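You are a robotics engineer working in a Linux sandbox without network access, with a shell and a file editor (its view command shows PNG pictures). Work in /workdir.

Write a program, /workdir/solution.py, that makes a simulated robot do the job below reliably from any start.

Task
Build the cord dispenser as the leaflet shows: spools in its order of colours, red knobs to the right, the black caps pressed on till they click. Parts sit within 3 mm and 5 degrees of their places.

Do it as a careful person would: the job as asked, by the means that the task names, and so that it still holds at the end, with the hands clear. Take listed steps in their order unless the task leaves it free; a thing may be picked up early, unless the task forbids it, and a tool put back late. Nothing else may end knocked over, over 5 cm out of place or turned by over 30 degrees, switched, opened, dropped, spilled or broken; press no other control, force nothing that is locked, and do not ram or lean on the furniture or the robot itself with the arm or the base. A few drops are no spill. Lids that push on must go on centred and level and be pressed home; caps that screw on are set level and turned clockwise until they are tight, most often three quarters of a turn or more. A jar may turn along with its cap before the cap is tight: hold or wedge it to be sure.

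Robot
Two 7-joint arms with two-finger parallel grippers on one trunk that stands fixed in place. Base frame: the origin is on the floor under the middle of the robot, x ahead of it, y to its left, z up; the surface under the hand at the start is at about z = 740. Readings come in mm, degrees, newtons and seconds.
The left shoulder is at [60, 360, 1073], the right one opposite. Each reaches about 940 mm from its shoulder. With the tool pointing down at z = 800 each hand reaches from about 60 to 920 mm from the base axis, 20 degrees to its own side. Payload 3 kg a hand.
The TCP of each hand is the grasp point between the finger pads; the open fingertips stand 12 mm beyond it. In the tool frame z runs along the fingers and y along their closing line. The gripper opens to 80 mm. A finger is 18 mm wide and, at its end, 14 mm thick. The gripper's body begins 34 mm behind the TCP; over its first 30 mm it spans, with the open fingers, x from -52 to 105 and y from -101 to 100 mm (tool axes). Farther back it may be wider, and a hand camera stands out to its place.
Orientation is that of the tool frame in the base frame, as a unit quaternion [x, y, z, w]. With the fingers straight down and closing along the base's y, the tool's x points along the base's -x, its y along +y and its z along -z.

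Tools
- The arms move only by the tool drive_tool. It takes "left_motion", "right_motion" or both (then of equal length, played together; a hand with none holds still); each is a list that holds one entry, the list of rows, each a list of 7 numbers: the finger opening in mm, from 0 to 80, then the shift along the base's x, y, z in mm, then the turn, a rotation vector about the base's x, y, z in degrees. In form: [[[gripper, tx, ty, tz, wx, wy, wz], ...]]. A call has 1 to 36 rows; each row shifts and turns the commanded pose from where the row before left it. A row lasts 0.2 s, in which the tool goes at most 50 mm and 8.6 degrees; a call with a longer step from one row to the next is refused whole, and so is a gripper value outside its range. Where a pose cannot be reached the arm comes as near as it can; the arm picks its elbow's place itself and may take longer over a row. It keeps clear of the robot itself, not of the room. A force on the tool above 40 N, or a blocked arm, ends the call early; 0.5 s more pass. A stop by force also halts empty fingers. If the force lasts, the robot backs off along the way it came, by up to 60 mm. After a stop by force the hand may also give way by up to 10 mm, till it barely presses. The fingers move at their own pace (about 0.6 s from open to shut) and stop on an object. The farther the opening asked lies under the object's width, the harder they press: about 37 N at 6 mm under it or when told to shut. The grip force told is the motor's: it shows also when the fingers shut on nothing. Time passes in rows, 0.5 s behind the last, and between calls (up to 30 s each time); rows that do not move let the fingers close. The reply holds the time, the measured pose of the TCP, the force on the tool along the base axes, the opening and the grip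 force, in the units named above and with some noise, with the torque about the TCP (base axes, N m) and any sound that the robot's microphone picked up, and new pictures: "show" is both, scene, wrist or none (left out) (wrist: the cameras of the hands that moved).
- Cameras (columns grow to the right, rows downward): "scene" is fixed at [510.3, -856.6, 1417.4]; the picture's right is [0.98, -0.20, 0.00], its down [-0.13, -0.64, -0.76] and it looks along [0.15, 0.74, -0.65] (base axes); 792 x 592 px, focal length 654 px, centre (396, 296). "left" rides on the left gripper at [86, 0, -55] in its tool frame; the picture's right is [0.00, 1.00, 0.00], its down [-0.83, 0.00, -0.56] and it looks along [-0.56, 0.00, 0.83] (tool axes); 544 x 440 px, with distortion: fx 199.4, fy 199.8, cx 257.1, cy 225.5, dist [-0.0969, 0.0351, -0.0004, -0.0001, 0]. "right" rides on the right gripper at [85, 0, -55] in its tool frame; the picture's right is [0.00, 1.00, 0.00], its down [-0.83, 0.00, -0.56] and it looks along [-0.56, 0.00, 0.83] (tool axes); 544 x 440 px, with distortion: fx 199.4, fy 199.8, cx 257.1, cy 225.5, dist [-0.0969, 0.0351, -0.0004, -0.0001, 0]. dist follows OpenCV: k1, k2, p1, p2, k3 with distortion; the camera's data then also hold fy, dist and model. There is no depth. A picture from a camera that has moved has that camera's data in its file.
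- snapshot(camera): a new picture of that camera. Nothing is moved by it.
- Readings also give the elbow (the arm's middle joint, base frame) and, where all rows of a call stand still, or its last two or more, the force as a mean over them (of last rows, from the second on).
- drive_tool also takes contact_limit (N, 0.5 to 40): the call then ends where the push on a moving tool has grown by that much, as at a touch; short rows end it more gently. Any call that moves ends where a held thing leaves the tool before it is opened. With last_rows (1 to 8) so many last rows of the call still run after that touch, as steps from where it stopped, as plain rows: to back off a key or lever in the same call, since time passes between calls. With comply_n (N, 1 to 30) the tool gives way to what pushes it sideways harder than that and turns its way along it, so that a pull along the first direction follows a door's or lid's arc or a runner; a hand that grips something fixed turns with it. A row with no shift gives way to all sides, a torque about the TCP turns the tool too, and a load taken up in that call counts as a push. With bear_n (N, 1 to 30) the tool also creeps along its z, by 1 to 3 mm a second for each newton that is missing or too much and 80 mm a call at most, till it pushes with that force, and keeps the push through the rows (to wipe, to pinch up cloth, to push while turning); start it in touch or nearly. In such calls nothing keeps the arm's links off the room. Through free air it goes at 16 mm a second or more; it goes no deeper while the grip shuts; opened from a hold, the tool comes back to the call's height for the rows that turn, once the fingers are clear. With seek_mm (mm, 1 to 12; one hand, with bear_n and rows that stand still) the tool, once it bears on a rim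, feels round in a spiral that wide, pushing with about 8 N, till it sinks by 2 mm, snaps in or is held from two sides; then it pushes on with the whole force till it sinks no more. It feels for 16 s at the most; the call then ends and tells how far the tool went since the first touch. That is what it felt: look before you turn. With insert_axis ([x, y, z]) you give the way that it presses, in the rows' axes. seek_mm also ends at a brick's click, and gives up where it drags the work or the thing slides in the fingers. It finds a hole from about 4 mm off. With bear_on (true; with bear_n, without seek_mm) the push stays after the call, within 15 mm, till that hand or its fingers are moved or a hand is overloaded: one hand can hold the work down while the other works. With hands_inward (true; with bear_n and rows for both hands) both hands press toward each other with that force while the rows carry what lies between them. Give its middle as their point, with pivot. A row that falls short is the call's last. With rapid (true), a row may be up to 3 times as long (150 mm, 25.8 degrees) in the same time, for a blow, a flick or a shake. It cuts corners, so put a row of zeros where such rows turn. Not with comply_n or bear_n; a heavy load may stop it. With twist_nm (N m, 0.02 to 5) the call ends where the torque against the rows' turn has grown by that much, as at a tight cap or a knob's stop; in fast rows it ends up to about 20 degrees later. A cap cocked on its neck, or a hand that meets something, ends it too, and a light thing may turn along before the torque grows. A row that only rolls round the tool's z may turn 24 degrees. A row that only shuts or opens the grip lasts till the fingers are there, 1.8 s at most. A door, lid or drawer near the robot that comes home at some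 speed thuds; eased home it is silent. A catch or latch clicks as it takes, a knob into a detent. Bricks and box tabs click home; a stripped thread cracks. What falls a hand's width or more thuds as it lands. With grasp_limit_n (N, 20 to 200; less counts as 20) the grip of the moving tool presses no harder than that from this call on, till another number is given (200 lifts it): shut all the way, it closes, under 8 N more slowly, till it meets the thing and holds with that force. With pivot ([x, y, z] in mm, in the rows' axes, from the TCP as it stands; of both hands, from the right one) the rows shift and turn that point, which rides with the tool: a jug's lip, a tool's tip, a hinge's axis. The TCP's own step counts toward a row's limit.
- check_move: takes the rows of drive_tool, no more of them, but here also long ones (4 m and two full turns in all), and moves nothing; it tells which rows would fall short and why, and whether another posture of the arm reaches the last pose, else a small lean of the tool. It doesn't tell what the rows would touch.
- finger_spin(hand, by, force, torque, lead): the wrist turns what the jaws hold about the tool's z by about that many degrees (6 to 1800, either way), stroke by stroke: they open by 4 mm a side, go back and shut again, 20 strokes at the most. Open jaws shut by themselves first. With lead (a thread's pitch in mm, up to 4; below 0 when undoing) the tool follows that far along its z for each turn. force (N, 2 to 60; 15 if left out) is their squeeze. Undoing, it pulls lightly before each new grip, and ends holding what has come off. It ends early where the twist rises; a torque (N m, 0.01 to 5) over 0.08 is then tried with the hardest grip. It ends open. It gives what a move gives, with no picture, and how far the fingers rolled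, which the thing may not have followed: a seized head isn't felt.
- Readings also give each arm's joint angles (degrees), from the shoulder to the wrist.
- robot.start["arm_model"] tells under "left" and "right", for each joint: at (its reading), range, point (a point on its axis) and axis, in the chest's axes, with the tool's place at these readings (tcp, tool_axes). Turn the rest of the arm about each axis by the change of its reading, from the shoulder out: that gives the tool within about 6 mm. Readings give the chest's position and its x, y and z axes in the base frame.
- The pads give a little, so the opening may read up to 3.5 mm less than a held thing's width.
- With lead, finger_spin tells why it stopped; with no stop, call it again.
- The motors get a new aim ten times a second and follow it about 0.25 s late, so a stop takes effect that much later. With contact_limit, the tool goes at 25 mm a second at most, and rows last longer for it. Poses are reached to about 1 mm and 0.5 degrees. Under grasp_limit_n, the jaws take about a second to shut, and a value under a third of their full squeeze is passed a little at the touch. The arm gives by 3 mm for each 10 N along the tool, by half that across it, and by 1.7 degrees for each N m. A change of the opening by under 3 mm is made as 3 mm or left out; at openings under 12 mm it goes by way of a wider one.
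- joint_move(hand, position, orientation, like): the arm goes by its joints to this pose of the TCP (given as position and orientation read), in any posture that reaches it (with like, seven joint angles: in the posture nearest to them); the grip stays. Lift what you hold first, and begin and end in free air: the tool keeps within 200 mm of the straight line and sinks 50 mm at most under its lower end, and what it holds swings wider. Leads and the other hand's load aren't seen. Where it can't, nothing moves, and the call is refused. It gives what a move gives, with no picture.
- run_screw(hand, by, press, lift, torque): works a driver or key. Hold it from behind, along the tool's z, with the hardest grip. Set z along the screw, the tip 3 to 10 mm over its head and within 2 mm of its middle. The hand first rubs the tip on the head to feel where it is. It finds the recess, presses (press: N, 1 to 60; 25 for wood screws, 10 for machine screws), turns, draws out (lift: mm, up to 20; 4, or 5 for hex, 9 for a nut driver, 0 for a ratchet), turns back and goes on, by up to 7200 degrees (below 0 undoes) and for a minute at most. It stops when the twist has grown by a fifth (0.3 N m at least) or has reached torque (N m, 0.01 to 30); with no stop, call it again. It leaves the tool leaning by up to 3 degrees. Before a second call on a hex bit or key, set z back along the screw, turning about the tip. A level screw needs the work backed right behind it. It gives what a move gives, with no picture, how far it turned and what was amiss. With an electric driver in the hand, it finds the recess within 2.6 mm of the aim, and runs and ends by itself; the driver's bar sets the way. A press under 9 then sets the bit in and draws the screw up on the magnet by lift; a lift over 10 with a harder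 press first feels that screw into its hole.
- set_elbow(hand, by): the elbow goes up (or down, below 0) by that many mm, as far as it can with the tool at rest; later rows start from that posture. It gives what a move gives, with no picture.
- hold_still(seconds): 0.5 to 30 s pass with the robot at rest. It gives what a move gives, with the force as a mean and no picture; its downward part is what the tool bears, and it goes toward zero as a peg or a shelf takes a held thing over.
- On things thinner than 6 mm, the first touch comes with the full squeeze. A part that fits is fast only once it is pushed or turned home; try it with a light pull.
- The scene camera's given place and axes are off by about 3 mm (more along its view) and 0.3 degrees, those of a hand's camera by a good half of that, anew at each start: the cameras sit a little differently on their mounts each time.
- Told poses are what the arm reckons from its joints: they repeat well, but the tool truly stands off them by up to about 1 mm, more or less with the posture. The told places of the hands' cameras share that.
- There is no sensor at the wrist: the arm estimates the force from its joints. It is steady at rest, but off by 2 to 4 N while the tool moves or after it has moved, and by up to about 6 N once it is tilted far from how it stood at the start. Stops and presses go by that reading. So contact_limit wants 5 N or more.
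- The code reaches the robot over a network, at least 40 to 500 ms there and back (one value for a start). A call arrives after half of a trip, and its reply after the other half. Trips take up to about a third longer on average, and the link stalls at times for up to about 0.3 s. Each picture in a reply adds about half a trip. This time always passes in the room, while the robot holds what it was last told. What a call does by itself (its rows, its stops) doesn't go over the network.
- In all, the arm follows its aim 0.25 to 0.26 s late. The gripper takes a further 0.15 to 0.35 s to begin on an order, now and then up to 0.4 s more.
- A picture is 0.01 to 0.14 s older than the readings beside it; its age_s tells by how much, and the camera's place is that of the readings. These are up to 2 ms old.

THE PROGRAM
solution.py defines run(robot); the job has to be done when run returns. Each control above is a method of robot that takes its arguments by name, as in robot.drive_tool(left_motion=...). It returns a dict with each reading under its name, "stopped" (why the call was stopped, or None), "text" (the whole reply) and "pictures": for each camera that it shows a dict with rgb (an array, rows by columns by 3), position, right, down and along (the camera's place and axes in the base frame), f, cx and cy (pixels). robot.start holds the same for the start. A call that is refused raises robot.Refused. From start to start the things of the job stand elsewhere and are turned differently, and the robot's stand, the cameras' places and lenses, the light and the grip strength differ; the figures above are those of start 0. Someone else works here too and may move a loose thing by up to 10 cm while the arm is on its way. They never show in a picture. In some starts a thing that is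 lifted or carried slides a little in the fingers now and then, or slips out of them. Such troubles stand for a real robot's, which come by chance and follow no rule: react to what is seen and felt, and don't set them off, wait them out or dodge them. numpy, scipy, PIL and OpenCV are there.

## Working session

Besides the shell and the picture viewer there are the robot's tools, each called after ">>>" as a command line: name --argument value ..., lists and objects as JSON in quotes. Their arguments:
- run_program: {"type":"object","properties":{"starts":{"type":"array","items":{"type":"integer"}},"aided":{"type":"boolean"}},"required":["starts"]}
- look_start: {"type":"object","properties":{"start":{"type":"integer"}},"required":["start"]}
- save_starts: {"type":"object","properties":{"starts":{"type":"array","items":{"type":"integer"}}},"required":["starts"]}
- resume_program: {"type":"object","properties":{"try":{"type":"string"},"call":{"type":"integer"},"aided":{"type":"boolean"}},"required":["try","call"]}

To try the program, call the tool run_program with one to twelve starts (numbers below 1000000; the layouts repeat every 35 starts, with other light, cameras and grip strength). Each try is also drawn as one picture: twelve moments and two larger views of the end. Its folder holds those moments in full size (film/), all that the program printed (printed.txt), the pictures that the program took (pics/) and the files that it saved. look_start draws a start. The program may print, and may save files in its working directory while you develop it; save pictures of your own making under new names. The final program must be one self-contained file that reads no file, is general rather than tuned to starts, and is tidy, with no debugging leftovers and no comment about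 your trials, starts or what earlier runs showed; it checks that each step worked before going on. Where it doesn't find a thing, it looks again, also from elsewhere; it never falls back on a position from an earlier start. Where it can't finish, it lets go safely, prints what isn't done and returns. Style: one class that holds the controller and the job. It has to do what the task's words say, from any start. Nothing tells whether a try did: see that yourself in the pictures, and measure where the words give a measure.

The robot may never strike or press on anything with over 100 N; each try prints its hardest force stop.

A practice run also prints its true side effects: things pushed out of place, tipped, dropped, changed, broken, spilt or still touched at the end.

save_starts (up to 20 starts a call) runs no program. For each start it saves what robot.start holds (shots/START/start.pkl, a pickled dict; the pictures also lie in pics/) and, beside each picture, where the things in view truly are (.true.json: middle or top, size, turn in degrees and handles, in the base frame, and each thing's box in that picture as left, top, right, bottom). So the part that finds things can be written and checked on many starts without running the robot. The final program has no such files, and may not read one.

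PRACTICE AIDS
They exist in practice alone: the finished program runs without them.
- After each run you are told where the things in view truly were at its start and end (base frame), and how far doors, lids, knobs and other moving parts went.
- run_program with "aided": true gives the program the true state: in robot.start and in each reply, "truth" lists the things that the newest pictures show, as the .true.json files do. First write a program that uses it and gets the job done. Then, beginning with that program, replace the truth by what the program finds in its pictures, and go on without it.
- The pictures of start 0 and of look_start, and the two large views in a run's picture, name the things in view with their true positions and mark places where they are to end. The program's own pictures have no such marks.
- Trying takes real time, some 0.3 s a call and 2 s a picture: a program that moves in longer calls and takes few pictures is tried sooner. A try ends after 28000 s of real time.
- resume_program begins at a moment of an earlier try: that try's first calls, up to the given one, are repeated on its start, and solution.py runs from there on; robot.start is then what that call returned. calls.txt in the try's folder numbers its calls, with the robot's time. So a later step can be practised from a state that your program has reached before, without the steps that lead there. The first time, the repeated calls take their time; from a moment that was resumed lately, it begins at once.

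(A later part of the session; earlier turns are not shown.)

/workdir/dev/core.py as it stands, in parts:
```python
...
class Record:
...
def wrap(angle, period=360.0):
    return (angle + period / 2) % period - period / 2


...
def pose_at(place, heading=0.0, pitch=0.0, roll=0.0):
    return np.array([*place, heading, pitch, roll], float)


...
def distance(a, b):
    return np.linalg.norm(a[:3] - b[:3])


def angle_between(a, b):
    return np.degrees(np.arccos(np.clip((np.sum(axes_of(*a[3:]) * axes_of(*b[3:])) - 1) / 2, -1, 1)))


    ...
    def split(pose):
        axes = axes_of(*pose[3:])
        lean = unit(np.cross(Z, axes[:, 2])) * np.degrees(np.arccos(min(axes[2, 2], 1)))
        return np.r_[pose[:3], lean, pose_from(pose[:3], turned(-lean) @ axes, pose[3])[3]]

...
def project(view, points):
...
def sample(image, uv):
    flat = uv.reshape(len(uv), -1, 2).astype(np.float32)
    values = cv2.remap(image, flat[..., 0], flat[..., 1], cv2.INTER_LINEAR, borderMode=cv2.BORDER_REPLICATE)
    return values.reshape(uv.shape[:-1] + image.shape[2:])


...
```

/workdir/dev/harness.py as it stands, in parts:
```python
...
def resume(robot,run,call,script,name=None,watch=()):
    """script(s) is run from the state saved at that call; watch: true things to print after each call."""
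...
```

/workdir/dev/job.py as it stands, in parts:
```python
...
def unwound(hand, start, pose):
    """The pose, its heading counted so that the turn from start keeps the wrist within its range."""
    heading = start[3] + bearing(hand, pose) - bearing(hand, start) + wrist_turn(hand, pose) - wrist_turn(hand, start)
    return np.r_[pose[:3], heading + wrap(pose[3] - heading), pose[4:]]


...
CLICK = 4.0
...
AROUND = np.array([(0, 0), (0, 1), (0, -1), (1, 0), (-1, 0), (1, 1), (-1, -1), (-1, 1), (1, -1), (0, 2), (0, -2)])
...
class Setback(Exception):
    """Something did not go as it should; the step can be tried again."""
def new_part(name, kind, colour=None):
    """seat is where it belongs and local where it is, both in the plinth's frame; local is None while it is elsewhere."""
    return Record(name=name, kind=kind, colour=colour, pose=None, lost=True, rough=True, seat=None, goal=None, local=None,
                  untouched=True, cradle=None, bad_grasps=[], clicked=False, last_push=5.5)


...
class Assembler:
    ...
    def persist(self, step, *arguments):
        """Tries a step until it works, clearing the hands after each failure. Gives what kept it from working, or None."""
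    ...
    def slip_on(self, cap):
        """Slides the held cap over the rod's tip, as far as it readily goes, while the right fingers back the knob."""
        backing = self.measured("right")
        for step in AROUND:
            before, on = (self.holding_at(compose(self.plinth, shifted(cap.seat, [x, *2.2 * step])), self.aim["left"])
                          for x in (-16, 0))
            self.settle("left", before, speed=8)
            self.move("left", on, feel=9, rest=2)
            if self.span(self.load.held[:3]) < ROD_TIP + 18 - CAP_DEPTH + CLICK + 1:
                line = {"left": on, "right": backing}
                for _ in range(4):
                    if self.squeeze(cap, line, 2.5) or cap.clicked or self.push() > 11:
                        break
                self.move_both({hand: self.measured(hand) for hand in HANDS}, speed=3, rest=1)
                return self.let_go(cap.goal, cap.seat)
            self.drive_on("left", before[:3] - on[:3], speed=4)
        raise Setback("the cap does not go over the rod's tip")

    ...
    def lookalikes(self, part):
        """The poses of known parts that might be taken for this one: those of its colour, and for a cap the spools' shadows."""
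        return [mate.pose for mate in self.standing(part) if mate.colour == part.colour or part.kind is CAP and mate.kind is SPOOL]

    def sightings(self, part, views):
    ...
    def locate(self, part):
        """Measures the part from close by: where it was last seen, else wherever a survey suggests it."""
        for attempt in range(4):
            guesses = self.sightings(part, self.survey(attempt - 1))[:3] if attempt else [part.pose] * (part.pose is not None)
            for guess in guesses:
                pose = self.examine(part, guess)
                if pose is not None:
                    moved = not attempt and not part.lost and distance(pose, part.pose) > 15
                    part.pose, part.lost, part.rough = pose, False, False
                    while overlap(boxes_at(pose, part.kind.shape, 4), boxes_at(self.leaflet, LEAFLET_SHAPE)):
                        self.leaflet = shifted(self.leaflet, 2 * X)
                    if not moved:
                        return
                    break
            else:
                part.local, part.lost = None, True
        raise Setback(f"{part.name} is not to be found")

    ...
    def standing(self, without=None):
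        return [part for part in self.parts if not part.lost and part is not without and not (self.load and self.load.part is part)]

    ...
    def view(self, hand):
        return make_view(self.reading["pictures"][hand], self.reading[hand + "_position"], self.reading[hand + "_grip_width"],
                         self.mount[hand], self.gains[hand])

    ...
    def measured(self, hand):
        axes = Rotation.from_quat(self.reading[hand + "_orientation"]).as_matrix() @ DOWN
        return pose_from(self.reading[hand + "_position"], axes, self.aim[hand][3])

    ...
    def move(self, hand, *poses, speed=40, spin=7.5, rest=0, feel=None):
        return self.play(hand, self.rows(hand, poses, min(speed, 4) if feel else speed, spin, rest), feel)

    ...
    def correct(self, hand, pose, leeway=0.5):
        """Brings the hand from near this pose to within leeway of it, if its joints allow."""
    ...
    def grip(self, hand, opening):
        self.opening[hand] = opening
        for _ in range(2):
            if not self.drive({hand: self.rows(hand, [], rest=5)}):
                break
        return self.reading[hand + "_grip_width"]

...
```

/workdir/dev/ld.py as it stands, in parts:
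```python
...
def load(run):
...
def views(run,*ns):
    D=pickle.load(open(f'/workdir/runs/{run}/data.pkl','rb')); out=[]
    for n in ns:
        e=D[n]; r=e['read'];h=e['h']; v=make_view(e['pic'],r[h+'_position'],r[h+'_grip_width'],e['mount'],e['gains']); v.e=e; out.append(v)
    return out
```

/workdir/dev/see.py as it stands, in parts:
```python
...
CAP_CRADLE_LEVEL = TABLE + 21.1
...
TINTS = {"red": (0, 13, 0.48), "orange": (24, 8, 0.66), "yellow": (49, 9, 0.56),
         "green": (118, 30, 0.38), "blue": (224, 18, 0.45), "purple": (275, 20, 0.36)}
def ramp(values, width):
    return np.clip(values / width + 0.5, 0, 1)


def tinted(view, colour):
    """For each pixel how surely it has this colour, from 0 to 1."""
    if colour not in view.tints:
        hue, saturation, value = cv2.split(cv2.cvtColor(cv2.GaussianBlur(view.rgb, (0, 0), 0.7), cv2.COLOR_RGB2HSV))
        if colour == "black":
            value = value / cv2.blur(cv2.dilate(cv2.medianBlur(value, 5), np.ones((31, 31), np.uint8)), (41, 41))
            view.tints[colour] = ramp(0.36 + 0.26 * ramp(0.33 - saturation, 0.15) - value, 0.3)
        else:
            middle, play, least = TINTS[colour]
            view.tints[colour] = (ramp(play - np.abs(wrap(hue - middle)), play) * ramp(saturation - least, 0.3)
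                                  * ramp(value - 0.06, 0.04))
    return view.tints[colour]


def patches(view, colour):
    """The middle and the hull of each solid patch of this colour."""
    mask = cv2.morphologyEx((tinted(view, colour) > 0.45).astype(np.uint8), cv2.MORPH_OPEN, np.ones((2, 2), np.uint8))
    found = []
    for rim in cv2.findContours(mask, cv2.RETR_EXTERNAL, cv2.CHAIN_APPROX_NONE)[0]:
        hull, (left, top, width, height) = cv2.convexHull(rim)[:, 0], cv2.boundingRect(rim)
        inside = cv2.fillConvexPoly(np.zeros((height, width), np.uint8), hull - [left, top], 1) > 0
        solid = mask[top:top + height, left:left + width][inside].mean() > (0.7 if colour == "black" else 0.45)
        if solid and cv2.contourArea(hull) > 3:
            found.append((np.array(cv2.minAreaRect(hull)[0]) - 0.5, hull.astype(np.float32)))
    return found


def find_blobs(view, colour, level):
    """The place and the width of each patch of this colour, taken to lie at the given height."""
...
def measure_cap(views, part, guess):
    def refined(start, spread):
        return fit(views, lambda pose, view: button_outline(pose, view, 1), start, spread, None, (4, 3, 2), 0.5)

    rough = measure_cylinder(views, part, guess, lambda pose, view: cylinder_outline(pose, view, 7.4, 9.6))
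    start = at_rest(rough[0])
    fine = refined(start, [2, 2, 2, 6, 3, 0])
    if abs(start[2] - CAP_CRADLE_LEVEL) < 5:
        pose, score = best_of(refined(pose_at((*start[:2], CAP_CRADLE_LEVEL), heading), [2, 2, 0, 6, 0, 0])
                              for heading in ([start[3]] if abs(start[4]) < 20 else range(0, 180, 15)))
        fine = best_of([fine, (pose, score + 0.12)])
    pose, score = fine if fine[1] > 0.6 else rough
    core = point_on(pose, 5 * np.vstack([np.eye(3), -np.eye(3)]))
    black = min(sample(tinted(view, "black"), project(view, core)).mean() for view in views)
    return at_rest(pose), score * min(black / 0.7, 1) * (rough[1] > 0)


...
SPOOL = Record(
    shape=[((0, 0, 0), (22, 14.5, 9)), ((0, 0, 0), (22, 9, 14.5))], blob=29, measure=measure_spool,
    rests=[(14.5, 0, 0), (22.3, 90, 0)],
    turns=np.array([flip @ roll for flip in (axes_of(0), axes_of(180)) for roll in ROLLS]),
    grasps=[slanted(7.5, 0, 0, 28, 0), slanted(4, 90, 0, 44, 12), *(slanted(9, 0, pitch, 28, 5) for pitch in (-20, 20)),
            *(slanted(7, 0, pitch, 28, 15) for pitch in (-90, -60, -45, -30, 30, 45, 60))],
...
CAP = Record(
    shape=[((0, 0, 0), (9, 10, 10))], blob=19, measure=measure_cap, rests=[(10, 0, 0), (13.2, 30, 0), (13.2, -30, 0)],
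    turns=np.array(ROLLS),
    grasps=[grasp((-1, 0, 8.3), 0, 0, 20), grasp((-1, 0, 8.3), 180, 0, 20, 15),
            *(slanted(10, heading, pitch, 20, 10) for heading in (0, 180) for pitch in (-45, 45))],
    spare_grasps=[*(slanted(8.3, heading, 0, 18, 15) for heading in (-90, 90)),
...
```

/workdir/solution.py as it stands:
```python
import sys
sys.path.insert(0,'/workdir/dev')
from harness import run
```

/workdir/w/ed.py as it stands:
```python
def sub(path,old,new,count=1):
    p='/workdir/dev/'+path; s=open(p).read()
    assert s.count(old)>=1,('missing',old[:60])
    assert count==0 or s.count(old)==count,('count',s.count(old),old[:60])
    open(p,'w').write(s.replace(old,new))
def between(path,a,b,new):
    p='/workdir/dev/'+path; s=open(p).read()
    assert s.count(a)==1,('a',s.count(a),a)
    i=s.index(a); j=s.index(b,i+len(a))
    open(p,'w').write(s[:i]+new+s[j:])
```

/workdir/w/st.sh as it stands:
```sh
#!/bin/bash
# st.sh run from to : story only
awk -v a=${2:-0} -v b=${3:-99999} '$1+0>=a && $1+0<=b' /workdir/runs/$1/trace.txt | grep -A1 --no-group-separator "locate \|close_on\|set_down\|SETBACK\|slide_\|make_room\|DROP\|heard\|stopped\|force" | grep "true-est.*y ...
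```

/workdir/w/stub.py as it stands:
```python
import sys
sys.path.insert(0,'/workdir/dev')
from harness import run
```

View /tmp/a.png

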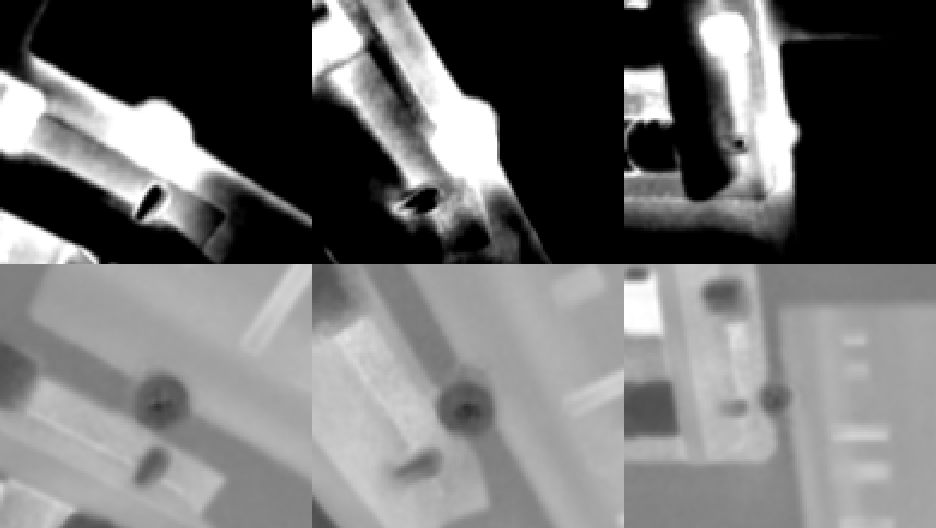

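```bash
cd /workdir; sed -n 1,302p dev/core.py | grep -n "def make_view" ; sed -n '/^def white_balance/,/^def sample/p' dev/core.py; cat > /tmp/m.py <<'EOF'
import sys; sys.path.insert(0,'/workdir/dev')
from ld import *
import see
S=pickle.load(open('/workdir/w/capviews.pkl','rb')); print(len(S))
rows=[]
for run,V,t in S:
    for v in V:
        rgb=cv2.GaussianBlur(v.rgb,(0,0),0.9); w=(rgb[...,0]-rgb[...,2])/(rgb.max(2)+0.02)
        c=np.array(t['centre']); pts=c+5*np.vstack([np.eye(3),-np.eye(3)])
        ring=c+np.array([(22*np.cos(a),22*np.sin(a),0) for a in np.arange(0,6.28,.3)])
        rows.append((run,np.median(sample(w,project(v,pts))),np.median(sample(w,project(v,ring))),np.median(sample(rgb.max(2),project(v,pts)))))
A=np.array([r[1:] for r in rows]); print(np.percentile(A,[0,2,10,50,90,98,100],axis=0))
EOF
python3 /tmp/m.py
```

```text
134:def make_view(picture, tcp, opening, mount, gains=1.0):
def white_balance(picture):
    """Gains that take out a hand camera's colour cast, judged by the grey palm at the foot of its picture."""
    rgb = np.asarray(picture["rgb"])
    rows, columns = rgb.shape[:2]
    palm = np.median(rgb[-rows // 11:-5, columns // 4:-columns // 4].reshape(-1, 3), 0) + 1
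    return np.clip(PALM_TINT * palm[1] / palm, 0.75, 1.33)


def make_view(picture, tcp, opening, mount, gains=1.0):
    told = Rotation.from_matrix(np.array([picture["right"], picture["down"], picture["along"]], float).T).as_matrix()
    rgb = (np.asarray(picture["rgb"]) * gains / 255).astype(np.float32)
    view = Record(
        rgb=rgb, light=cv2.GaussianBlur(rgb ** 2.2, (0, 0), 0.6),
        tcp=np.array(tcp, float), tool=told @ CAMERA_AXES.T, opening=opening, blocks=[], tints={},
        focal=np.array([picture["f"], picture.get("fy", picture["f"])]),
        centre=np.array([picture["cx"], picture["cy"]]), lens=np.array(picture.get("dist", np.zeros(5)), float))
    view.hand = pose_from(view.tcp, view.tool @ DOWN)
    return mounted(view, mount)


def mounted(view, mount):
    view.eye = view.tcp + view.tool @ (CAMERA_PLACE + mount[:3])
    view.axes = view.tool @ CAMERA_AXES @ turned(mount[3:])
    return view


def project(view, points):
    q = (points - view.eye) @ view.axes
    depth = np.maximum(q[..., 2], 1.0)
    x, y = q[..., 0] / depth, q[..., 1] / depth
    r = np.minimum(x * x + y * y, 9.0)
    k1, k2, p1, p2, k3 = view.lens
    gain = 1 + r * (k1 + r * (k2 + r * k3))
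    return np.stack([x * gain + 2 * p1 * x * y + p2 * (r + 2 * x * x),
                     y * gain + p1 * (r + 2 * y * y) + 2 * p2 * x * y], -1) * view.focal + view.centre


def ray_through(view, uv):
    (fx, fy), (cx, cy) = view.focal, view.centre
    flat = cv2.undistortPointsIter(np.reshape(uv, (-1, 1, 2)).astype(float), np.array([[fx, 0, cx], [0, fy, cy], [0, 0, 1]]),
                                   view.lens, None, None, (cv2.TERM_CRITERIA_COUNT, 25, 0))[:, 0]
    return np.c_[flat, np.ones(len(flat))] @ view.axes.T


def ground(view, uv, level):
    """Where the rays through these pixels meet the given height."""
    rays = ray_through(view, uv)
    return view.eye + rays * ((level - view.eye[2]) / np.minimum(rays[:, 2:], -0.02))


def behind(eye, points, pose, half):
    """Whether a box stands between the eye and each point."""
    start = point_in(pose, eye)
    way = point_in(pose, points) - start
    way = np.where(np.abs(way) < 1e-6, 1e-6, way)
    a, b = (-np.asarray(half) - start) / way, (np.asarray(half) - start) / way
    enter, leave = np.minimum(a, b).max(-1), np.maximum(a, b).min(-1)
    return (enter < leave) & (enter > 0) & (enter < 1)


def hand_screens(opening):
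    """The boxes of the palm and the fingers that hide things from the hand's camera."""
    boxes = [((0, 0, 74), (28, 102, 41))]
    for side in (-1, 1):
        boxes += [((0, side * (opening / 2 + 8.6), -2), (11, 7.4, 11)), ((0, side * (opening / 2 + 16), 22), (13, 12, 14))]
    return boxes


def in_sight(view, points):
    uv = project(view, points)
    seen = ((uv > 4) & (uv < np.array(view.rgb.shape[1::-1]) - 5)).all(-1)
    eye, local = point_in(view.hand, view.eye), point_in(view.hand, points)
    for middle, half in hand_screens(view.opening):
        seen &= ~behind(eye, local, pose_at(middle, 0), half)
    for pose, half in view.blocks:
        seen &= ~behind(view.eye, points, pose, half)
    return seen


def sample(image, uv):
71
[[0.02 0.32 0.1 ]
 [0.03 0.32 0.1 ]
 [0.04 0.34 0.12]
 [0.06 0.36 0.16]
 [0.09 0.4  0.21]
 [0.12 0.41 0.23]
 [0.16 0.41 0.25]]
```

```bash
cd /workdir/w; cp -r ../dev dev_bak_051; cat > t_cap2.py <<'EOF'
import sys; sys.path.insert(0,'/workdir/dev')
from ld import *
import see,glob,os
old=see.tinted
def make(thr,wid):
    def t(view,colour):
        if colour!='black' or thr is None: return old(view,colour)
        k=('j',thr,wid)
        if k not in view.tints:
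            rgb=cv2.GaussianBlur(view.rgb,(0,0),0.9)
            view.tints[k]=old(view,colour)*ramp(thr-(rgb[...,0]-rgb[...,2])/(rgb.max(2)+0.02),wid)
        return view.tints[k]
    return t
if not os.path.exists('capsurv.pkl'):
    out=[]
    for f in sorted(glob.glob('/workdir/runs/04[67]*/data.pkl')+glob.glob('/workdir/runs/050*/data.pkl')):
        v=views(f.split('/')[-2],1)[0]; T=[t['centre'] for t in v.e['read']['truth'] if t['name']=='rod cap']; v.e=None; out.append((v,T))
    pickle.dump(out,open('capsurv.pkl','wb'))
SV=pickle.load(open('capsurv.pkl','rb')); S=pickle.load(open('capviews.pkl','rb'))
part=new_part('c',CAP,'black'); F=views('050_start65',91,93,95)
for thr,wid in ((None,0),(0.19,0.12),(0.22,0.12),(0.25,0.15)):
    see.tinted=make(thr,wid); W=[]; n=0
    for v,T in SV:
        B=[(p,w) for p,w in find_blobs(v,'black',764) if 0.6<w/19<1.35]; n+=len(B)
        for c in T: W.append(max([w for p,w in B if distance(p,np.array(c))<10],default=0))
    E=[]
    for run,V,t in S:
        p,s=measure_cap(V,part,pose_at(np.add(t['centre'],(2,-2,2)),0)); E.append((np.linalg.norm(np.array(t['centre'])-p[:3]),s))
    E=np.array(E)
    print(thr,wid,'survey widths',np.percentile(W,[0,5,50,100]),'blobs',n,'of',len(W),'err',np.percentile(E[:,0],[50,90,100]),'score',np.percentile(E[:,1],[0,5,50]))
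    print('   fallen',[[(p.round(),round(w)) for p,w in find_blobs(v,'black',764) if distance(p,np.array([672,34,760]))<15] for v in F],measure_cap(F[:2],part,pose_at((670,30,764),0)))
EOF
python3 t_cap2.py
```

```text
None 0 survey widths [16.29 16.73 18.05 19.55] blobs 183 of 52 err [0.65 1.18 1.59] score [0.73 0.84 0.92]
   fallen [[], [], []] (array([668.2 ,  32.87, 769.29,  -2.73,   0.  ,   0.  ]), np.float64(0.0))
0.19 0.12 survey widths [ 0.   11.88 13.07 14.84] blobs 102 of 52 err [0.63 1.1  2.75] score [0.41 0.84 0.92]
   fallen [[(array([674.,  33., 764.]), 17)], [(array([675.,  33., 764.]), 17)], [(array([674.,  33., 764.]), 14)]] (array([672.08,  33.37, 761.1 , 162.54,   0.  ,   0.  ]), np.float64(0.6417391304347826))
0.22 0.12 survey widths [12.3  12.76 13.81 15.76] blobs 114 of 52 err [0.63 1.17 3.14] score [0.57 0.84 0.92]
   fallen [[], [], []] (array([668.2 ,  32.87, 769.29,  -2.73,   0.  ,   0.  ]), np.float64(0.0))
0.25 0.15 survey widths [12.83 13.72 14.71 16.29] blobs 129 of 52 err [0.63 1.18 6.01] score [0.59 0.82 0.92]
   fallen [[], [], []] (array([668.2 ,  32.87, 769.29,  -2.73,   0.  ,   0.  ]), np.float64(0.0))
```

```bash
cd /workdir/w; python3 - <<'EOF'
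s=open('t_cap2.py').read()
s=s.replace("old(view,colour)*ramp(thr-(rgb[...,0]-rgb[...,2])/(rgb.max(2)+0.02),wid)","np.minimum(old(view,colour),cv2.dilate(old(view,colour)*ramp(thr-(rgb[...,0]-rgb[...,2])/(rgb.max(2)+0.02),wid),np.ones((3,3),np.uint8)))")
s=s.replace("((None,0),(0.19,0.12),(0.22,0.12),(0.25,0.15))","((0.15,0.1),(0.17,0.1),(0.19,0.1))")
s=s.replace("part=new_part('c',CAP,'black');","part=new_part('c',CAP,'black'); fallen=new_part('c',CAP,'black'); fallen.untouched=False;").replace("measure_cap(F[:2],part","measure_cap(F[:2],fallen")
open('t_cap2.py','w').write(s)
from ed import *
sub('../dev/see.py',"    if abs(start[2] - CAP_CRADLE_LEVEL) < 5:\n","    if abs(start[2] - CAP_CRADLE_LEVEL) < 5 and (part.untouched or abs(guess[2] - CAP_CRADLE_LEVEL) < 0.5):\n")
EOF
cat ed.py; python3 t_cap2.py
```

```text
def sub(path,old,new,count=1):
    p='/workdir/dev/'+path; s=open(p).read()
    assert s.count(old)>=1,('missing',old[:60])
    assert count==0 or s.count(old)==count,('count',s.count(old),old[:60])
    open(p,'w').write(s.replace(old,new))
def between(path,a,b,new):
    p='/workdir/dev/'+path; s=open(p).read()
    assert s.count(a)==1,('a',s.count(a),a)
    i=s.index(a); j=s.index(b,i+len(a))
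    open(p,'w').write(s[:i]+new+s[j:])
0.15 0.1 survey widths [13.59 13.75 14.83 16.75] blobs 110 of 52 err [0.67 1.21 5.81] score [0.33 0.71 0.92]
   fallen [[(array([674.,  33., 764.]), 17)], [(array([674.,  32., 764.]), 17)], [(array([674.,  33., 764.]), 16)]] (array([673.94,  32.17, 762.48, 167.62,  63.89,   0.  ]), np.float64(1.0))
0.17 0.1 survey widths [14.19 14.42 15.37 16.99] blobs 123 of 52 err [0.65 1.12 1.61] score [0.79 0.85 0.92]
   fallen [[(array([674.,  33., 764.]), 18)], [(array([674.,  33., 764.]), 18)], [(array([675.,  33., 764.]), 16)]] (array([674.05,  32.2 , 762.56, 168.17,  63.48,   0.  ]), np.float64(0.8695652173913043))
0.19 0.1 survey widths [14.26 14.81 15.87 17.83] blobs 139 of 52 err [0.64 1.14 1.61] score [0.82 0.85 0.92]
   fallen [[(array([668.,  30., 764.]), 23)], [(array([663.,  34., 764.]), 25)], [(array([674.,  33., 764.]), 17)]] (array([675.93,  32.55, 759.4 , 100.12, -13.16,   0.  ]), np.float64(0.6304347826086957))
```

```bash
cd /workdir/w; python3 - <<'EOF'
from ed import *
between('see.py','def tinted(view, colour):','def patches','''def tinted(view, colour):
    """For each pixel how surely it has this colour, from 0 to 1. Jet is black without dark wood and warm shadows."""
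    if colour not in view.tints:
        rgb = cv2.GaussianBlur(view.rgb, (0, 0), 0.7)
        hue, saturation, value = cv2.split(cv2.cvtColor(rgb, cv2.COLOR_RGB2HSV))
        if colour == "black":
            value = value / cv2.blur(cv2.dilate(cv2.medianBlur(value, 5), np.ones((31, 31), np.uint8)), (41, 41))
            view.tints[colour] = ramp(0.36 + 0.26 * ramp(0.33 - saturation, 0.15) - value, 0.3)
        elif colour == "jet":
            black, cool = tinted(view, "black"), ramp(0.17 - (rgb[..., 0] - rgb[..., 2]) / (value + 0.02), 0.1)
            view.tints[colour] = np.minimum(black, cv2.dilate(black * cool, np.ones((3, 3), np.uint8)))
        else:
            middle, play, least = TINTS[colour]
            view.tints[colour] = (ramp(play - np.abs(wrap(hue - middle)), play) * ramp(saturation - least, 0.3)
                                  * ramp(value - 0.06, 0.04))
    return view.tints[colour]


''')
sub('see.py','(0.7 if colour == "black" else 0.45)','(0.45 if colour in TINTS else 0.7)')
sub('job.py','''        for attempt in range(4):
            guesses = self.sightings''','''        for attempt in range(4):
            if part.kind is CAP and not part.untouched:
                part.colour = "black" if attempt == 2 else "jet"
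            guesses = self.sightings''')
sub('job.py','''        return [mate.pose for mate in self.standing(part) if mate.colour == part.colour or part.kind is CAP and mate.kind is SPOOL]''',
'''        return [mate.pose for mate in self.standing(part)
                if mate.colour == part.colour or part.kind is CAP and mate.kind in (CAP, SPOOL)]''')
sub('job.py','clicked=False, last_push=5.5)','missed=False, clicked=False, last_push=5.5)')
sub('job.py','''        """Slides the held cap over the rod's tip, as far as it readily goes, while the right fingers back the knob."""
        backing = self.measured("right")
        for step in AROUND:''','''        """Slides the held cap over the rod's tip, as far as it readily goes, while the right fingers back the knob.

        A cap that misses has most likely slid in the fingers, so the tip is only searched for after a new grip.
        """
        backing = self.measured("right")
        for step in AROUND if cap.missed else AROUND[:1]:''')
sub('job.py','CAP_DEPTH + CLICK + 1:','CAP_DEPTH + CLICK + cap.missed:')
sub('job.py','''        raise Setback("the cap does not go over''','''        cap.missed = True
        raise Setback("the cap does not go over''')
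EOF
cat > cap65.py <<'EOF'
import sys
sys.path.insert(0,'/workdir/dev')
from harness import *
CALL=273
def script(s):
    for p in s.parts: p.missed=False
    print(s.persist(s.set_cap,s.caps[1],s.rods[1]))
    for r in s.rods: s.persist(s.centre_rod,r)
    s.persist(s.finish)
def run(robot): resume(robot,'050_start65',CALL,script,'bring_plinth')
EOF
cp cap65.py ../solution.py; cat > /tmp/m.py <<'EOF'
import sys; sys.path.insert(0,'/workdir/dev')
from ld import *
F=views('050_start65',91,93,95); p=new_part('c',CAP,'jet'); p.untouched=False
print([[(q.round(),round(w)) for q,w in find_blobs(v,'jet',764) if 11<w<26] for v in F],measure_cap(F[:2],p,pose_at((670,30,764),0)))
EOF
python3 /tmp/m.py
```

```text
[[(array([ 335., -542.,  764.]), 13), (array([ 416., -431.,  764.]), 16), (array([1063., -103.,  764.]), 16), (array([ 998., -103.,  764.]), 13), (array([ 621., -175.,  764.]), 12), (array([ 621., -119.,  764.]), 20), (array([616., -64., 764.]), 13), (array([674.,  33., 764.]), 18), (array([620.,  17., 764.]), 20)], [(array([ 624., -136.,  764.]), 18), (array([674.,  33., 764.]), 18), (array([618.,  10., 764.]), 19), (array([531., -50., 764.]), 12)], [(array([1001.,    9.,  764.]), 18), (array([675.,  33., 764.]), 17), (array([617.,   9., 764.]), 16), (array([ 535., -134.,  764.]), 24), (array([509., -78., 764.]), 23)]] (array([673.93,  32.2 , 762.5 , 168.  ,  64.23,   0.  ]), np.float64(1.0))
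```

>>> resume_program --try "050_start65" --call 273 --aided true

```text
start 65: the program ran to its end; ended at 1104 s after 126 calls; force stops 0; side effects: none; picture: runs/052_start65/film.png
truly, at the start (base frame, mm): dispenser plinth middle [728.0, -118.0, 757.0], turned -62.0 degrees; dispenser cheek middle [786.0, -385.0, 781.0], turned -107.0 degrees; dispenser cheek middle [763.0, -461.0, 781.0], turned -107.0 degrees; cherry cord spool middle [767.0, 80.0, 765.0], turned 0.0 degrees; tangerine cord spool middle [705.0, 160.0, 765.0], turned 0.0 degrees; canary cord spool middle [829.0, 80.0, 765.0], turned 0.0 degrees; fern cord spool middle [705.0, 80.0, 765.0], turned 0.0 degrees; cobalt cord spool middle [829.0, 160.0, 765.0], turned 0.0 degrees; iris cord spool middle [767.0, 160.0, 765.0], turned 0.0 degrees; spool rod middle [630.0, -381.0, 767.0], turned 163.0 degrees; spool rod middle [683.0, -397.0, 767.0], turned 163.0 degrees; rod cap middle [644.0, 160.0, 761.0], turned 180.0 degrees; rod cap middle [644.0, 80.0, 761.0], turned 180.0 degrees; spool pack middle [622.0, 375.0, 759.0], turned -95.0 degrees; spool board middle [740.0, 120.0, 749.0], turned -90.0 degrees; spool pack middle [710.0, 375.0, 759.0], turned -84.0 degrees
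truly, at the end (base frame, mm): dispenser plinth middle [609.0, -114.0, 757.0], turned -90.0 degrees; dispenser cheek middle [608.0, -188.0, 782.0], turned -90.0 degrees; dispenser cheek middle [609.0, -39.0, 782.0], turned -91.0 degrees; cherry cord spool middle [582.0, -68.0, 782.0], turned 0.0 degrees; tangerine cord spool middle [581.0, -114.0, 783.0], turned 0.0 degrees; canary cord spool middle [581.0, -160.0, 783.0], turned 180.0 degrees; fern cord spool middle [638.0, -68.0, 783.0], turned 0.0 degrees; cobalt cord spool middle [637.0, -115.0, 783.0], turned 0.0 degrees; iris cord spool middle [637.0, -160.0, 783.0], turned -1.0 degrees; spool rod middle [581.0, -118.0, 782.0], turned 180.0 degrees; spool rod middle [637.0, -117.0, 782.0], turned 180.0 degrees; rod cap middle [638.0, -24.0, 782.0], turned 179.0 degrees; rod cap middle [582.0, -25.0, 782.0], turned 0.0 degrees; calculator middle [350.0, -630.0, 810.0], turned 174.0 degrees; spool board middle [748.0, 119.0, 749.0], turned -88.0 degrees; rubber stamp middle [380.0, -750.0, 839.0], turned -172.0 degrees
None
worst 1.5 far 0  ['289:the left hand does not reach its place', '291:the left hand does not reach its place']
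```

```bash
cd /workdir; bash w/st.sh 052_start65 0 9999 190; grep "OFF" runs/052_start65/trace.txt | cut -c1-330
```

```text
279 close_on second cap plan(left [0 0 9 30 0 0.] at [670.4 35.3 773.1 -112 13.1 21.5] cost 75)
287 set_down [649.3 79.7 761.1 272.8 0 0 ]
289 SETBACK the left hand does not reach its place
289 set_down [672.6 32.2 764.9 215.5 0 0 ]
291 SETBACK the left hand does not reach its place
292 left [673.7 31 780.6 -114.4 0.4 0.7] F [-0.1, 0.7, -0.6] w 20.2 stopped in row 4 (left hand): the force on the tool changed by as much 
300 make_room second cap
300 slide_plinth [631.8 -144 768 -90 0 0 ]
304 close_on right cheek plan(right [0 0 11 0 8 0.] at [645 -141.9 792.2 0.1 8 0 ] cost 7)
317 close_on second cap plan(left [7.1 -0 7.1 180 45 0 ] at [676.7 41.5 767.8 37 -45 -0 ] cost 36)
321 set_down [760 -42 753.2 90 30 0 ]
327 slide_plinth [607.8 -114 768 -90 0 0 ]
329 close_on right cheek plan(right [0 0 11 0 8 0.] at [632.2 -215.2 792 0.5 8 0 ] cost 6)
340 close_on second cap plan(left [7.1 0 7.1 0 -45 0 ] at [761.4 -21.9 758 89.2 -45 0 ] cost 57)
346 set_down [649 159.4 761.1 271.6 0 0 ]
356 close_on second cap plan(left [-1 0 8.3 0 0 0 ] at [651.6 160 769.4 -90.4 0 0 ] cost 1)
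386 left [638 -7 787.1 -89.9 -0.5 0.3] F [0.3, 29.1, 2.9] w 0.0 right [636.4 -220.3 787.7 -91.6 0.7 -0.2] F [-2.6, -27.8, 3.3] w 0.0 ['heard: snap']
 282  782.0      OFF left aim [ 670.1   35.2  771.1 -112.1   13.1   21.7] by [ 0.5  0.2  4.8  0.1 -0.1 -0.3] j [  3.  49.  23. 107. -16.   7. -83.] 
 283  783.1      OFF left aim [ 670.    35.1  769.1 -112.1   13.2   21.7] by [ 0.5  0.1  6.8 -0.3 -0.5 -0.3] j [  3.  49.  23. 107. -17.   7. -83.] 
 284  784.3      OFF left aim [ 669.9   35.1  767.1 -111.9   13.5   21.8] by [ 0.6  0.2  8.7 -0.5 -0.3 -0.4] j [  3.  49.  23. 106. -17.   7. -83.] 
 285  785.5      OFF left aim [ 669.8   35.1  765.2 -111.7   13.4   21.8] by [ 0.9  0.3 10.5 -0.2 -0.3 -0.7] j [  3.  49.  23. 106. -16.   7. -83.] 
 289  795.5      OFF left aim [649.2  79.9 788.8 -57.2   0.1  -0. ] by [ 0.3 -1.1 -8.7 -0.2  0.3  0.6] j [ 19.  42.   7. 102.  -9.  35. -26.] 
 291  801.9     OFF left aim [ 672.7   32.4  792.6 -114.5    0.1   -0. ] by [ 0.1 -1.2 -8.8  0.1  0.2  0.8] j [ 13.  50.  17.  90. -19.  42. -75.] 
 310  860.8       OFF right aim [ 631.1 -221.6  788.7   -0.     8.    -0.1] by [0.8 4.5 3.7 0.3 0.2 0.4] j [ 31.  33. -15. 123.  18.  18.   2.] 
 317  888.4         OFF left aim [669.1  38.3 821.8 -28.    8.   -0. ] by [-1.7 -1.7 -0.9 -0.1 -0.2 -0. ] j [ 17.  41.  12. 101. -14.  32.   8.] 
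 333  932.4        OFF right aim [ 604.9 -184.6  788.7    0.1    8.    -0. ] by [ 2.3 -3.4  3.2 -0.6  0.2 -0.4] j [ 35.  32. -16. 126.  16.  17.   8.] 
```

```bash
cd /workdir/w; python3 - <<'EOF'
from ed import *
between('job.py','    def correct(self, hand, pose, leeway=0.5):','    def grip(self','''    def correct(self, hand, pose, leeway=0.5):
        """Brings the hand from near this pose to within leeway of it, unless it is blocked or its joints do not allow it."""
        if distance(self.aim[hand], pose) > 0.1:
            self.move(hand, pose, speed=8, rest=2)
        pose = unwound(hand, self.aim[hand], pose)
        for _ in range(4):
            error = pose - self.measured(hand)
            if np.abs(error / [1, 1, 1, 0.7, 0.7, 0.7]).max() < leeway or np.abs(error).max() > 12:
                break
            self.move(hand, self.aim[hand] + 0.7 * error, speed=8, rest=2)
            if distance(self.measured(hand), pose) > max(0.85 * np.linalg.norm(error[:3]), 2.3):
                self.move(hand, self.aim[hand] - 0.7 * error, speed=8, rest=2)
                break
        self.aim[hand] = (self.measured(hand) + pose) / 2
        if distance(self.measured(hand), pose) > 3 or angle_between(self.measured(hand), pose) > 3:
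            self.aim[hand] = self.measured(hand)
            raise Setback(f"the {hand} hand does not reach its place")

''')
EOF
cp stub.py ../solution.py; cd ..; bash w/st.sh 050_start68 0 160 200; grep -n "cap\b" runs/050_start70/trace.txt | tail -4 | cut -c1-200;  tail -16 runs/050_start70/trace.txt | cut -c1-150
```

```text
10 close_on right cheek plan(right [0 0 11 0 8 0.] at [844.5 -313.9 792.2 -3 8 0 ] cost 6)
29 SETBACK the cheek does not stand in its slot
35 close_on right cheek plan(right [0 0 11 0 8 0.] at [809.4 -133.7 800.1 -172.3 0.1 -2.9] cost 8)
55 slide_plinth [681.8 -25 768 -90 0 0 ]
56 close_on right cheek plan(right [0 0 11 0 8 0.] at [792.5 -130.3 792.8 6.1 8 0 ] cost 6)
65 close_on left cheek plan(right [0 0 11 0 8 0.] at [841.2 -392.9 792.1 -2.2 8 0 ] cost 6)
71 right [840.4 -393.1 887.6 -2.5 7.8 -0.1] F [-0.3, -0.3, 0.4] w 0.0 stopped in row 5 (right hand): the held thing left the tool; the comma 
71 SETBACK the left cheek slipped out of the fingers
79 make_room left cheek
79 slide_clear left cheek
81 right [839.5 -422.1 785.5 -1.8 0.3 0.2] F [-0.7, -0.8, 1.8] w 0.0 stopped in row 6 (right hand): the force on the tool changed by as muc 
92 make_room left cheek
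92 slide_clear left cheek
94 right [812.7 -504.7 761.3 -10 -0.1 0.1] F [-1.9, 1.3, -0.2] w 0.0 stopped in row 7 (right hand): the force on the tool changed by as muc 
98 close_on left cheek plan(right [-32 10.9 0 20 0 -90 ] at [759 -513.8 755.4 -7.4 20 -0 ] cost 12)
102 set_down [730 -205 790 0 90 0.]
103 right [759 -512.7 838.9 -7.4 20.2 -0.2] F [-1.9, -0.8, 0.4] w 50.4 stopped in row 4 (right hand): the held thing left the tool; the comma 
103 SETBACK the left cheek slipped out of the fingers
112 make_room left cheek
112 slide_clear left cheek
114 right [791.2 -516.7 761.4 -6.9 -0.1 0.1] F [-1.4, 1.5, -1.1] w 0.0 stopped in row 7 (right hand): the force on the tool changed by as muc 
118 close_on left cheek plan(right [-32 10.9 0 20 0 -90 ] at [785.1 -515.7 755.4 -7.2 20 -0 ] cost 12)
122 set_down [730 -205 790 0 90 0.]
133 close_on left cheek plan(left [0 0 15 0 20 0.] at [716.5 -204.8 790 179.7 -70 -0 ] cost 61)
157 close_on green spool plan(left [0 0 7.5 0 0 0 ] at [755 129.9 772.8 -89.2 0 0 ] cost 1)
317: 266  728.6  press_home second cap
348: 284  782.0 rod cap [-0.3 -0.6  0.2] 4.0
349: 284  782.0 rod cap [-0.3 -0.6  0.2] 1.0
350: 284  782.0 VERDICT worst 2.0 far 0 rod cap [-0.3 -0.6  0.2] 4 | []
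 281  774.3  cheek_error left cheek [v92 v93]
 281  774.3   = [-0.3  0.5  0.5  0.3 -0.4  0. ]
 281  774.3 recover 
 284  782.0 dispenser cheek [0.5 0.3 0.3] 0
 284  782.0 dispenser cheek [-1.5 -1.3  0.3] 0
 284  782.0 fern cord spool [-0.8  0.2 -0.3] 0
 284  782.0 cobalt cord spool [-0.5 -0.   0.7] 0
 284  782.0 iris cord spool [-0.2  0.8 -0.3] 0
 284  782.0 cherry cord spool [ 0.2  0.2 -0.3] 0
 284  782.0 tangerine cord spool [-0.5 -0.  -0.3] 0
 284  782.0 canary cord spool [-0.2 -0.2  0.7] 0
 284  782.0 spool rod [-0.3  0.1  0.2] 0
 284  782.0 spool rod [-0.3  0.1  0.2] 0
 284  782.0 rod cap [-0.3 -0.6  0.2] 4.0
 284  782.0 rod cap [-0.3 -0.6  0.2] 1.0
 284  782.0 VERDICT worst 2.0 far 0 rod cap [-0.3 -0.6  0.2] 4 | []
```

```bash
cd /workdir; for k in "rod cap" "dispenser cheek" "spool rod" "cord spool"; do echo -n "$k: "; cat runs/04[4-9]*/trace.txt runs/05*/trace.txt | grep "$k \[" | grep -v VERDICT | awk '{print int($NF)}' | sort -n | uniq -c | awk '{printf "%s deg x%s, ", $2, $1}'; echo; done; sed -n 317,330p runs/050_start70/trace.txt | cut -c1-220; sed -n 28,50p runs/050_start68/trace.txt | cut -c1-220
```

```text
rod cap: 0 deg x58, 1 deg x10, 4 deg x1, 79 deg x1, 
dispenser cheek: 0 deg x65, 1 deg x5, 813 deg x10, 
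spool rod: 0 deg x60, 1 deg x8, 12 deg x2, 793 deg x1, 794 deg x5, 795 deg x1, 797 deg x1, 801 deg x2, 
cord spool: 0 deg x170, 1 deg x34, 2 deg x6, 799 deg x1, 803 deg x2, 
 266  728.6  press_home second cap
 267  730.0   span 197.9 F [0.9, 3.4, 1.3] [-1.8, -3.2, -0.4]
 268  731.3   span 197.7 F [0.8, 8.2, 2.3] [-2.9, -8.5, -0.2]
 269  732.6   span 197.6 F [0.2, 12.4, 1.9] [-3.4, -12.5, 0.7]
 270  734.0   span 197.5 F [0.3, 17.1, 1.6] [-4.7, -16.7, 1.3]
 271  735.4     left [676.5  29.  785.8 -90.6  -0.5  -0. ] F [0.6, 20.5, 2.6] w 0.0 right [ 673.8 -185.4  785.7  -91.8    0.8    0. ] F [-4.0, -22.4, 0.9] w 0.0  ['heard: snap']
 271  735.4   span 196.5 F [0.6, 20.5, 2.6] [-4.0, -22.4, 0.9]
 273  739.0 centre_rod first rod
 273  739.0  see_plinth right
 276  751.3   = [v88 v89] plinth [645.9 -78.7 768.2 -90.8] true-est [ 0.1 -0.3 -0.2] red [-44.4 -28.   14.5   0. ] orange [  0.6 -28.   14.5   0. ] yellow [ 45.5 -28.   14.5   0. ] green [-45.   28.   14.5   0. ] blue [ 
 276  751.3 centre_rod second rod
 276  751.3  see_plinth right
 278  758.5   = [v90 v91] plinth [645.9 -78.6 768.3 -90.8] true-est [ 0.1 -0.4 -0.2] red [-44.4 -28.   14.5   0. ] orange [  0.6 -28.   14.5   0. ] yellow [ 45.5 -28.   14.5   0. ] green [-45.1  28.   14.5   0. ] blue [ 
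 278  758.5 finish 
  16   53.3   = True
  16   53.3  note_slide v9
  16   53.3   measure_slide v9  -> [[ -4.2   0.  -31.3   0.   -7.7   0. ] 0.85]
  16   53.3   =  held-gripped [ -0.    0.  -20.3   0.   -0.    0. ] true-est [ 0.9 -0.6 -3.5] yaw -84.0 tilt 0
  16   53.3  ease_in right [ 805.6 -134.8  813.5    6.4    7.7    0. ]
  21   60.3     OFF right aim [ 806.6 -134.1  830.7    6.5    7.6   -0.2] by [-1.  -0.6  2.3 -0.1 -0.1  0. ] j [14. 55.  5. 71. -7. 47. 15.] 
  22   62.4     OFF right aim [ 805.6 -134.8  822.5    6.4    7.7   -0. ] by [-0.4  0.3 10.2  0.   0.2 -0.3] j [14. 55.  5. 71. -8. 46. 15.] 
  23   65.1     OFF right aim [ 805.8 -134.9  822.5    6.4    7.7   -0. ] by [-0.6 -0.2  9.7  0.3  0.4  0.1] j [14. 55.  5. 72. -7. 46. 14.] 
  24   67.8     OFF right aim [ 806.  -134.7  822.5    6.4    7.7   -0. ] by [-0.7 -0.5  3.9  0.1  0.3 -0.3] j [14. 56.  5. 72. -8. 45. 15.] 
  26   72.7     OFF right aim [ 806.1 -134.7  810.     6.4    8.    -0.1] by [-0.2  0.3 12.9  0.1  0.1 -0. ] j [14. 56.  5. 71. -8. 45. 14.] 
  26   72.7   = True
  26   72.7  let_go [ 805.7 -134.8  781.9    6.4    0.     0. ] [73.5  0.  13.7 90.   0.   0. ]
  27   77.0  see_plinth right
  29   83.6   = [v10 v11] plinth [804.5 -59.4 768.  -82.9] true-est [-0.5 -0.6 -0.1] 
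  29   83.6  cheek_stands right cheek [v10 v11]
  29   83.6   cheek_error right cheek [v10 v11]
  29   83.6    = [-1.7 -0.9  4.3 -0.1  1.8  0. ]
  29   83.6   = False
  29   83.6  SETBACK the cheek does not stand in its slot
  29   83.6 recover 
  31   85.6 set_cheek right cheek
  31   85.6  see_plinth right
  33   91.9   = [v12 v13] plinth [804.7 -59.7 768.4 -82.9] true-est [-0.7 -0.3 -0.1] 
```

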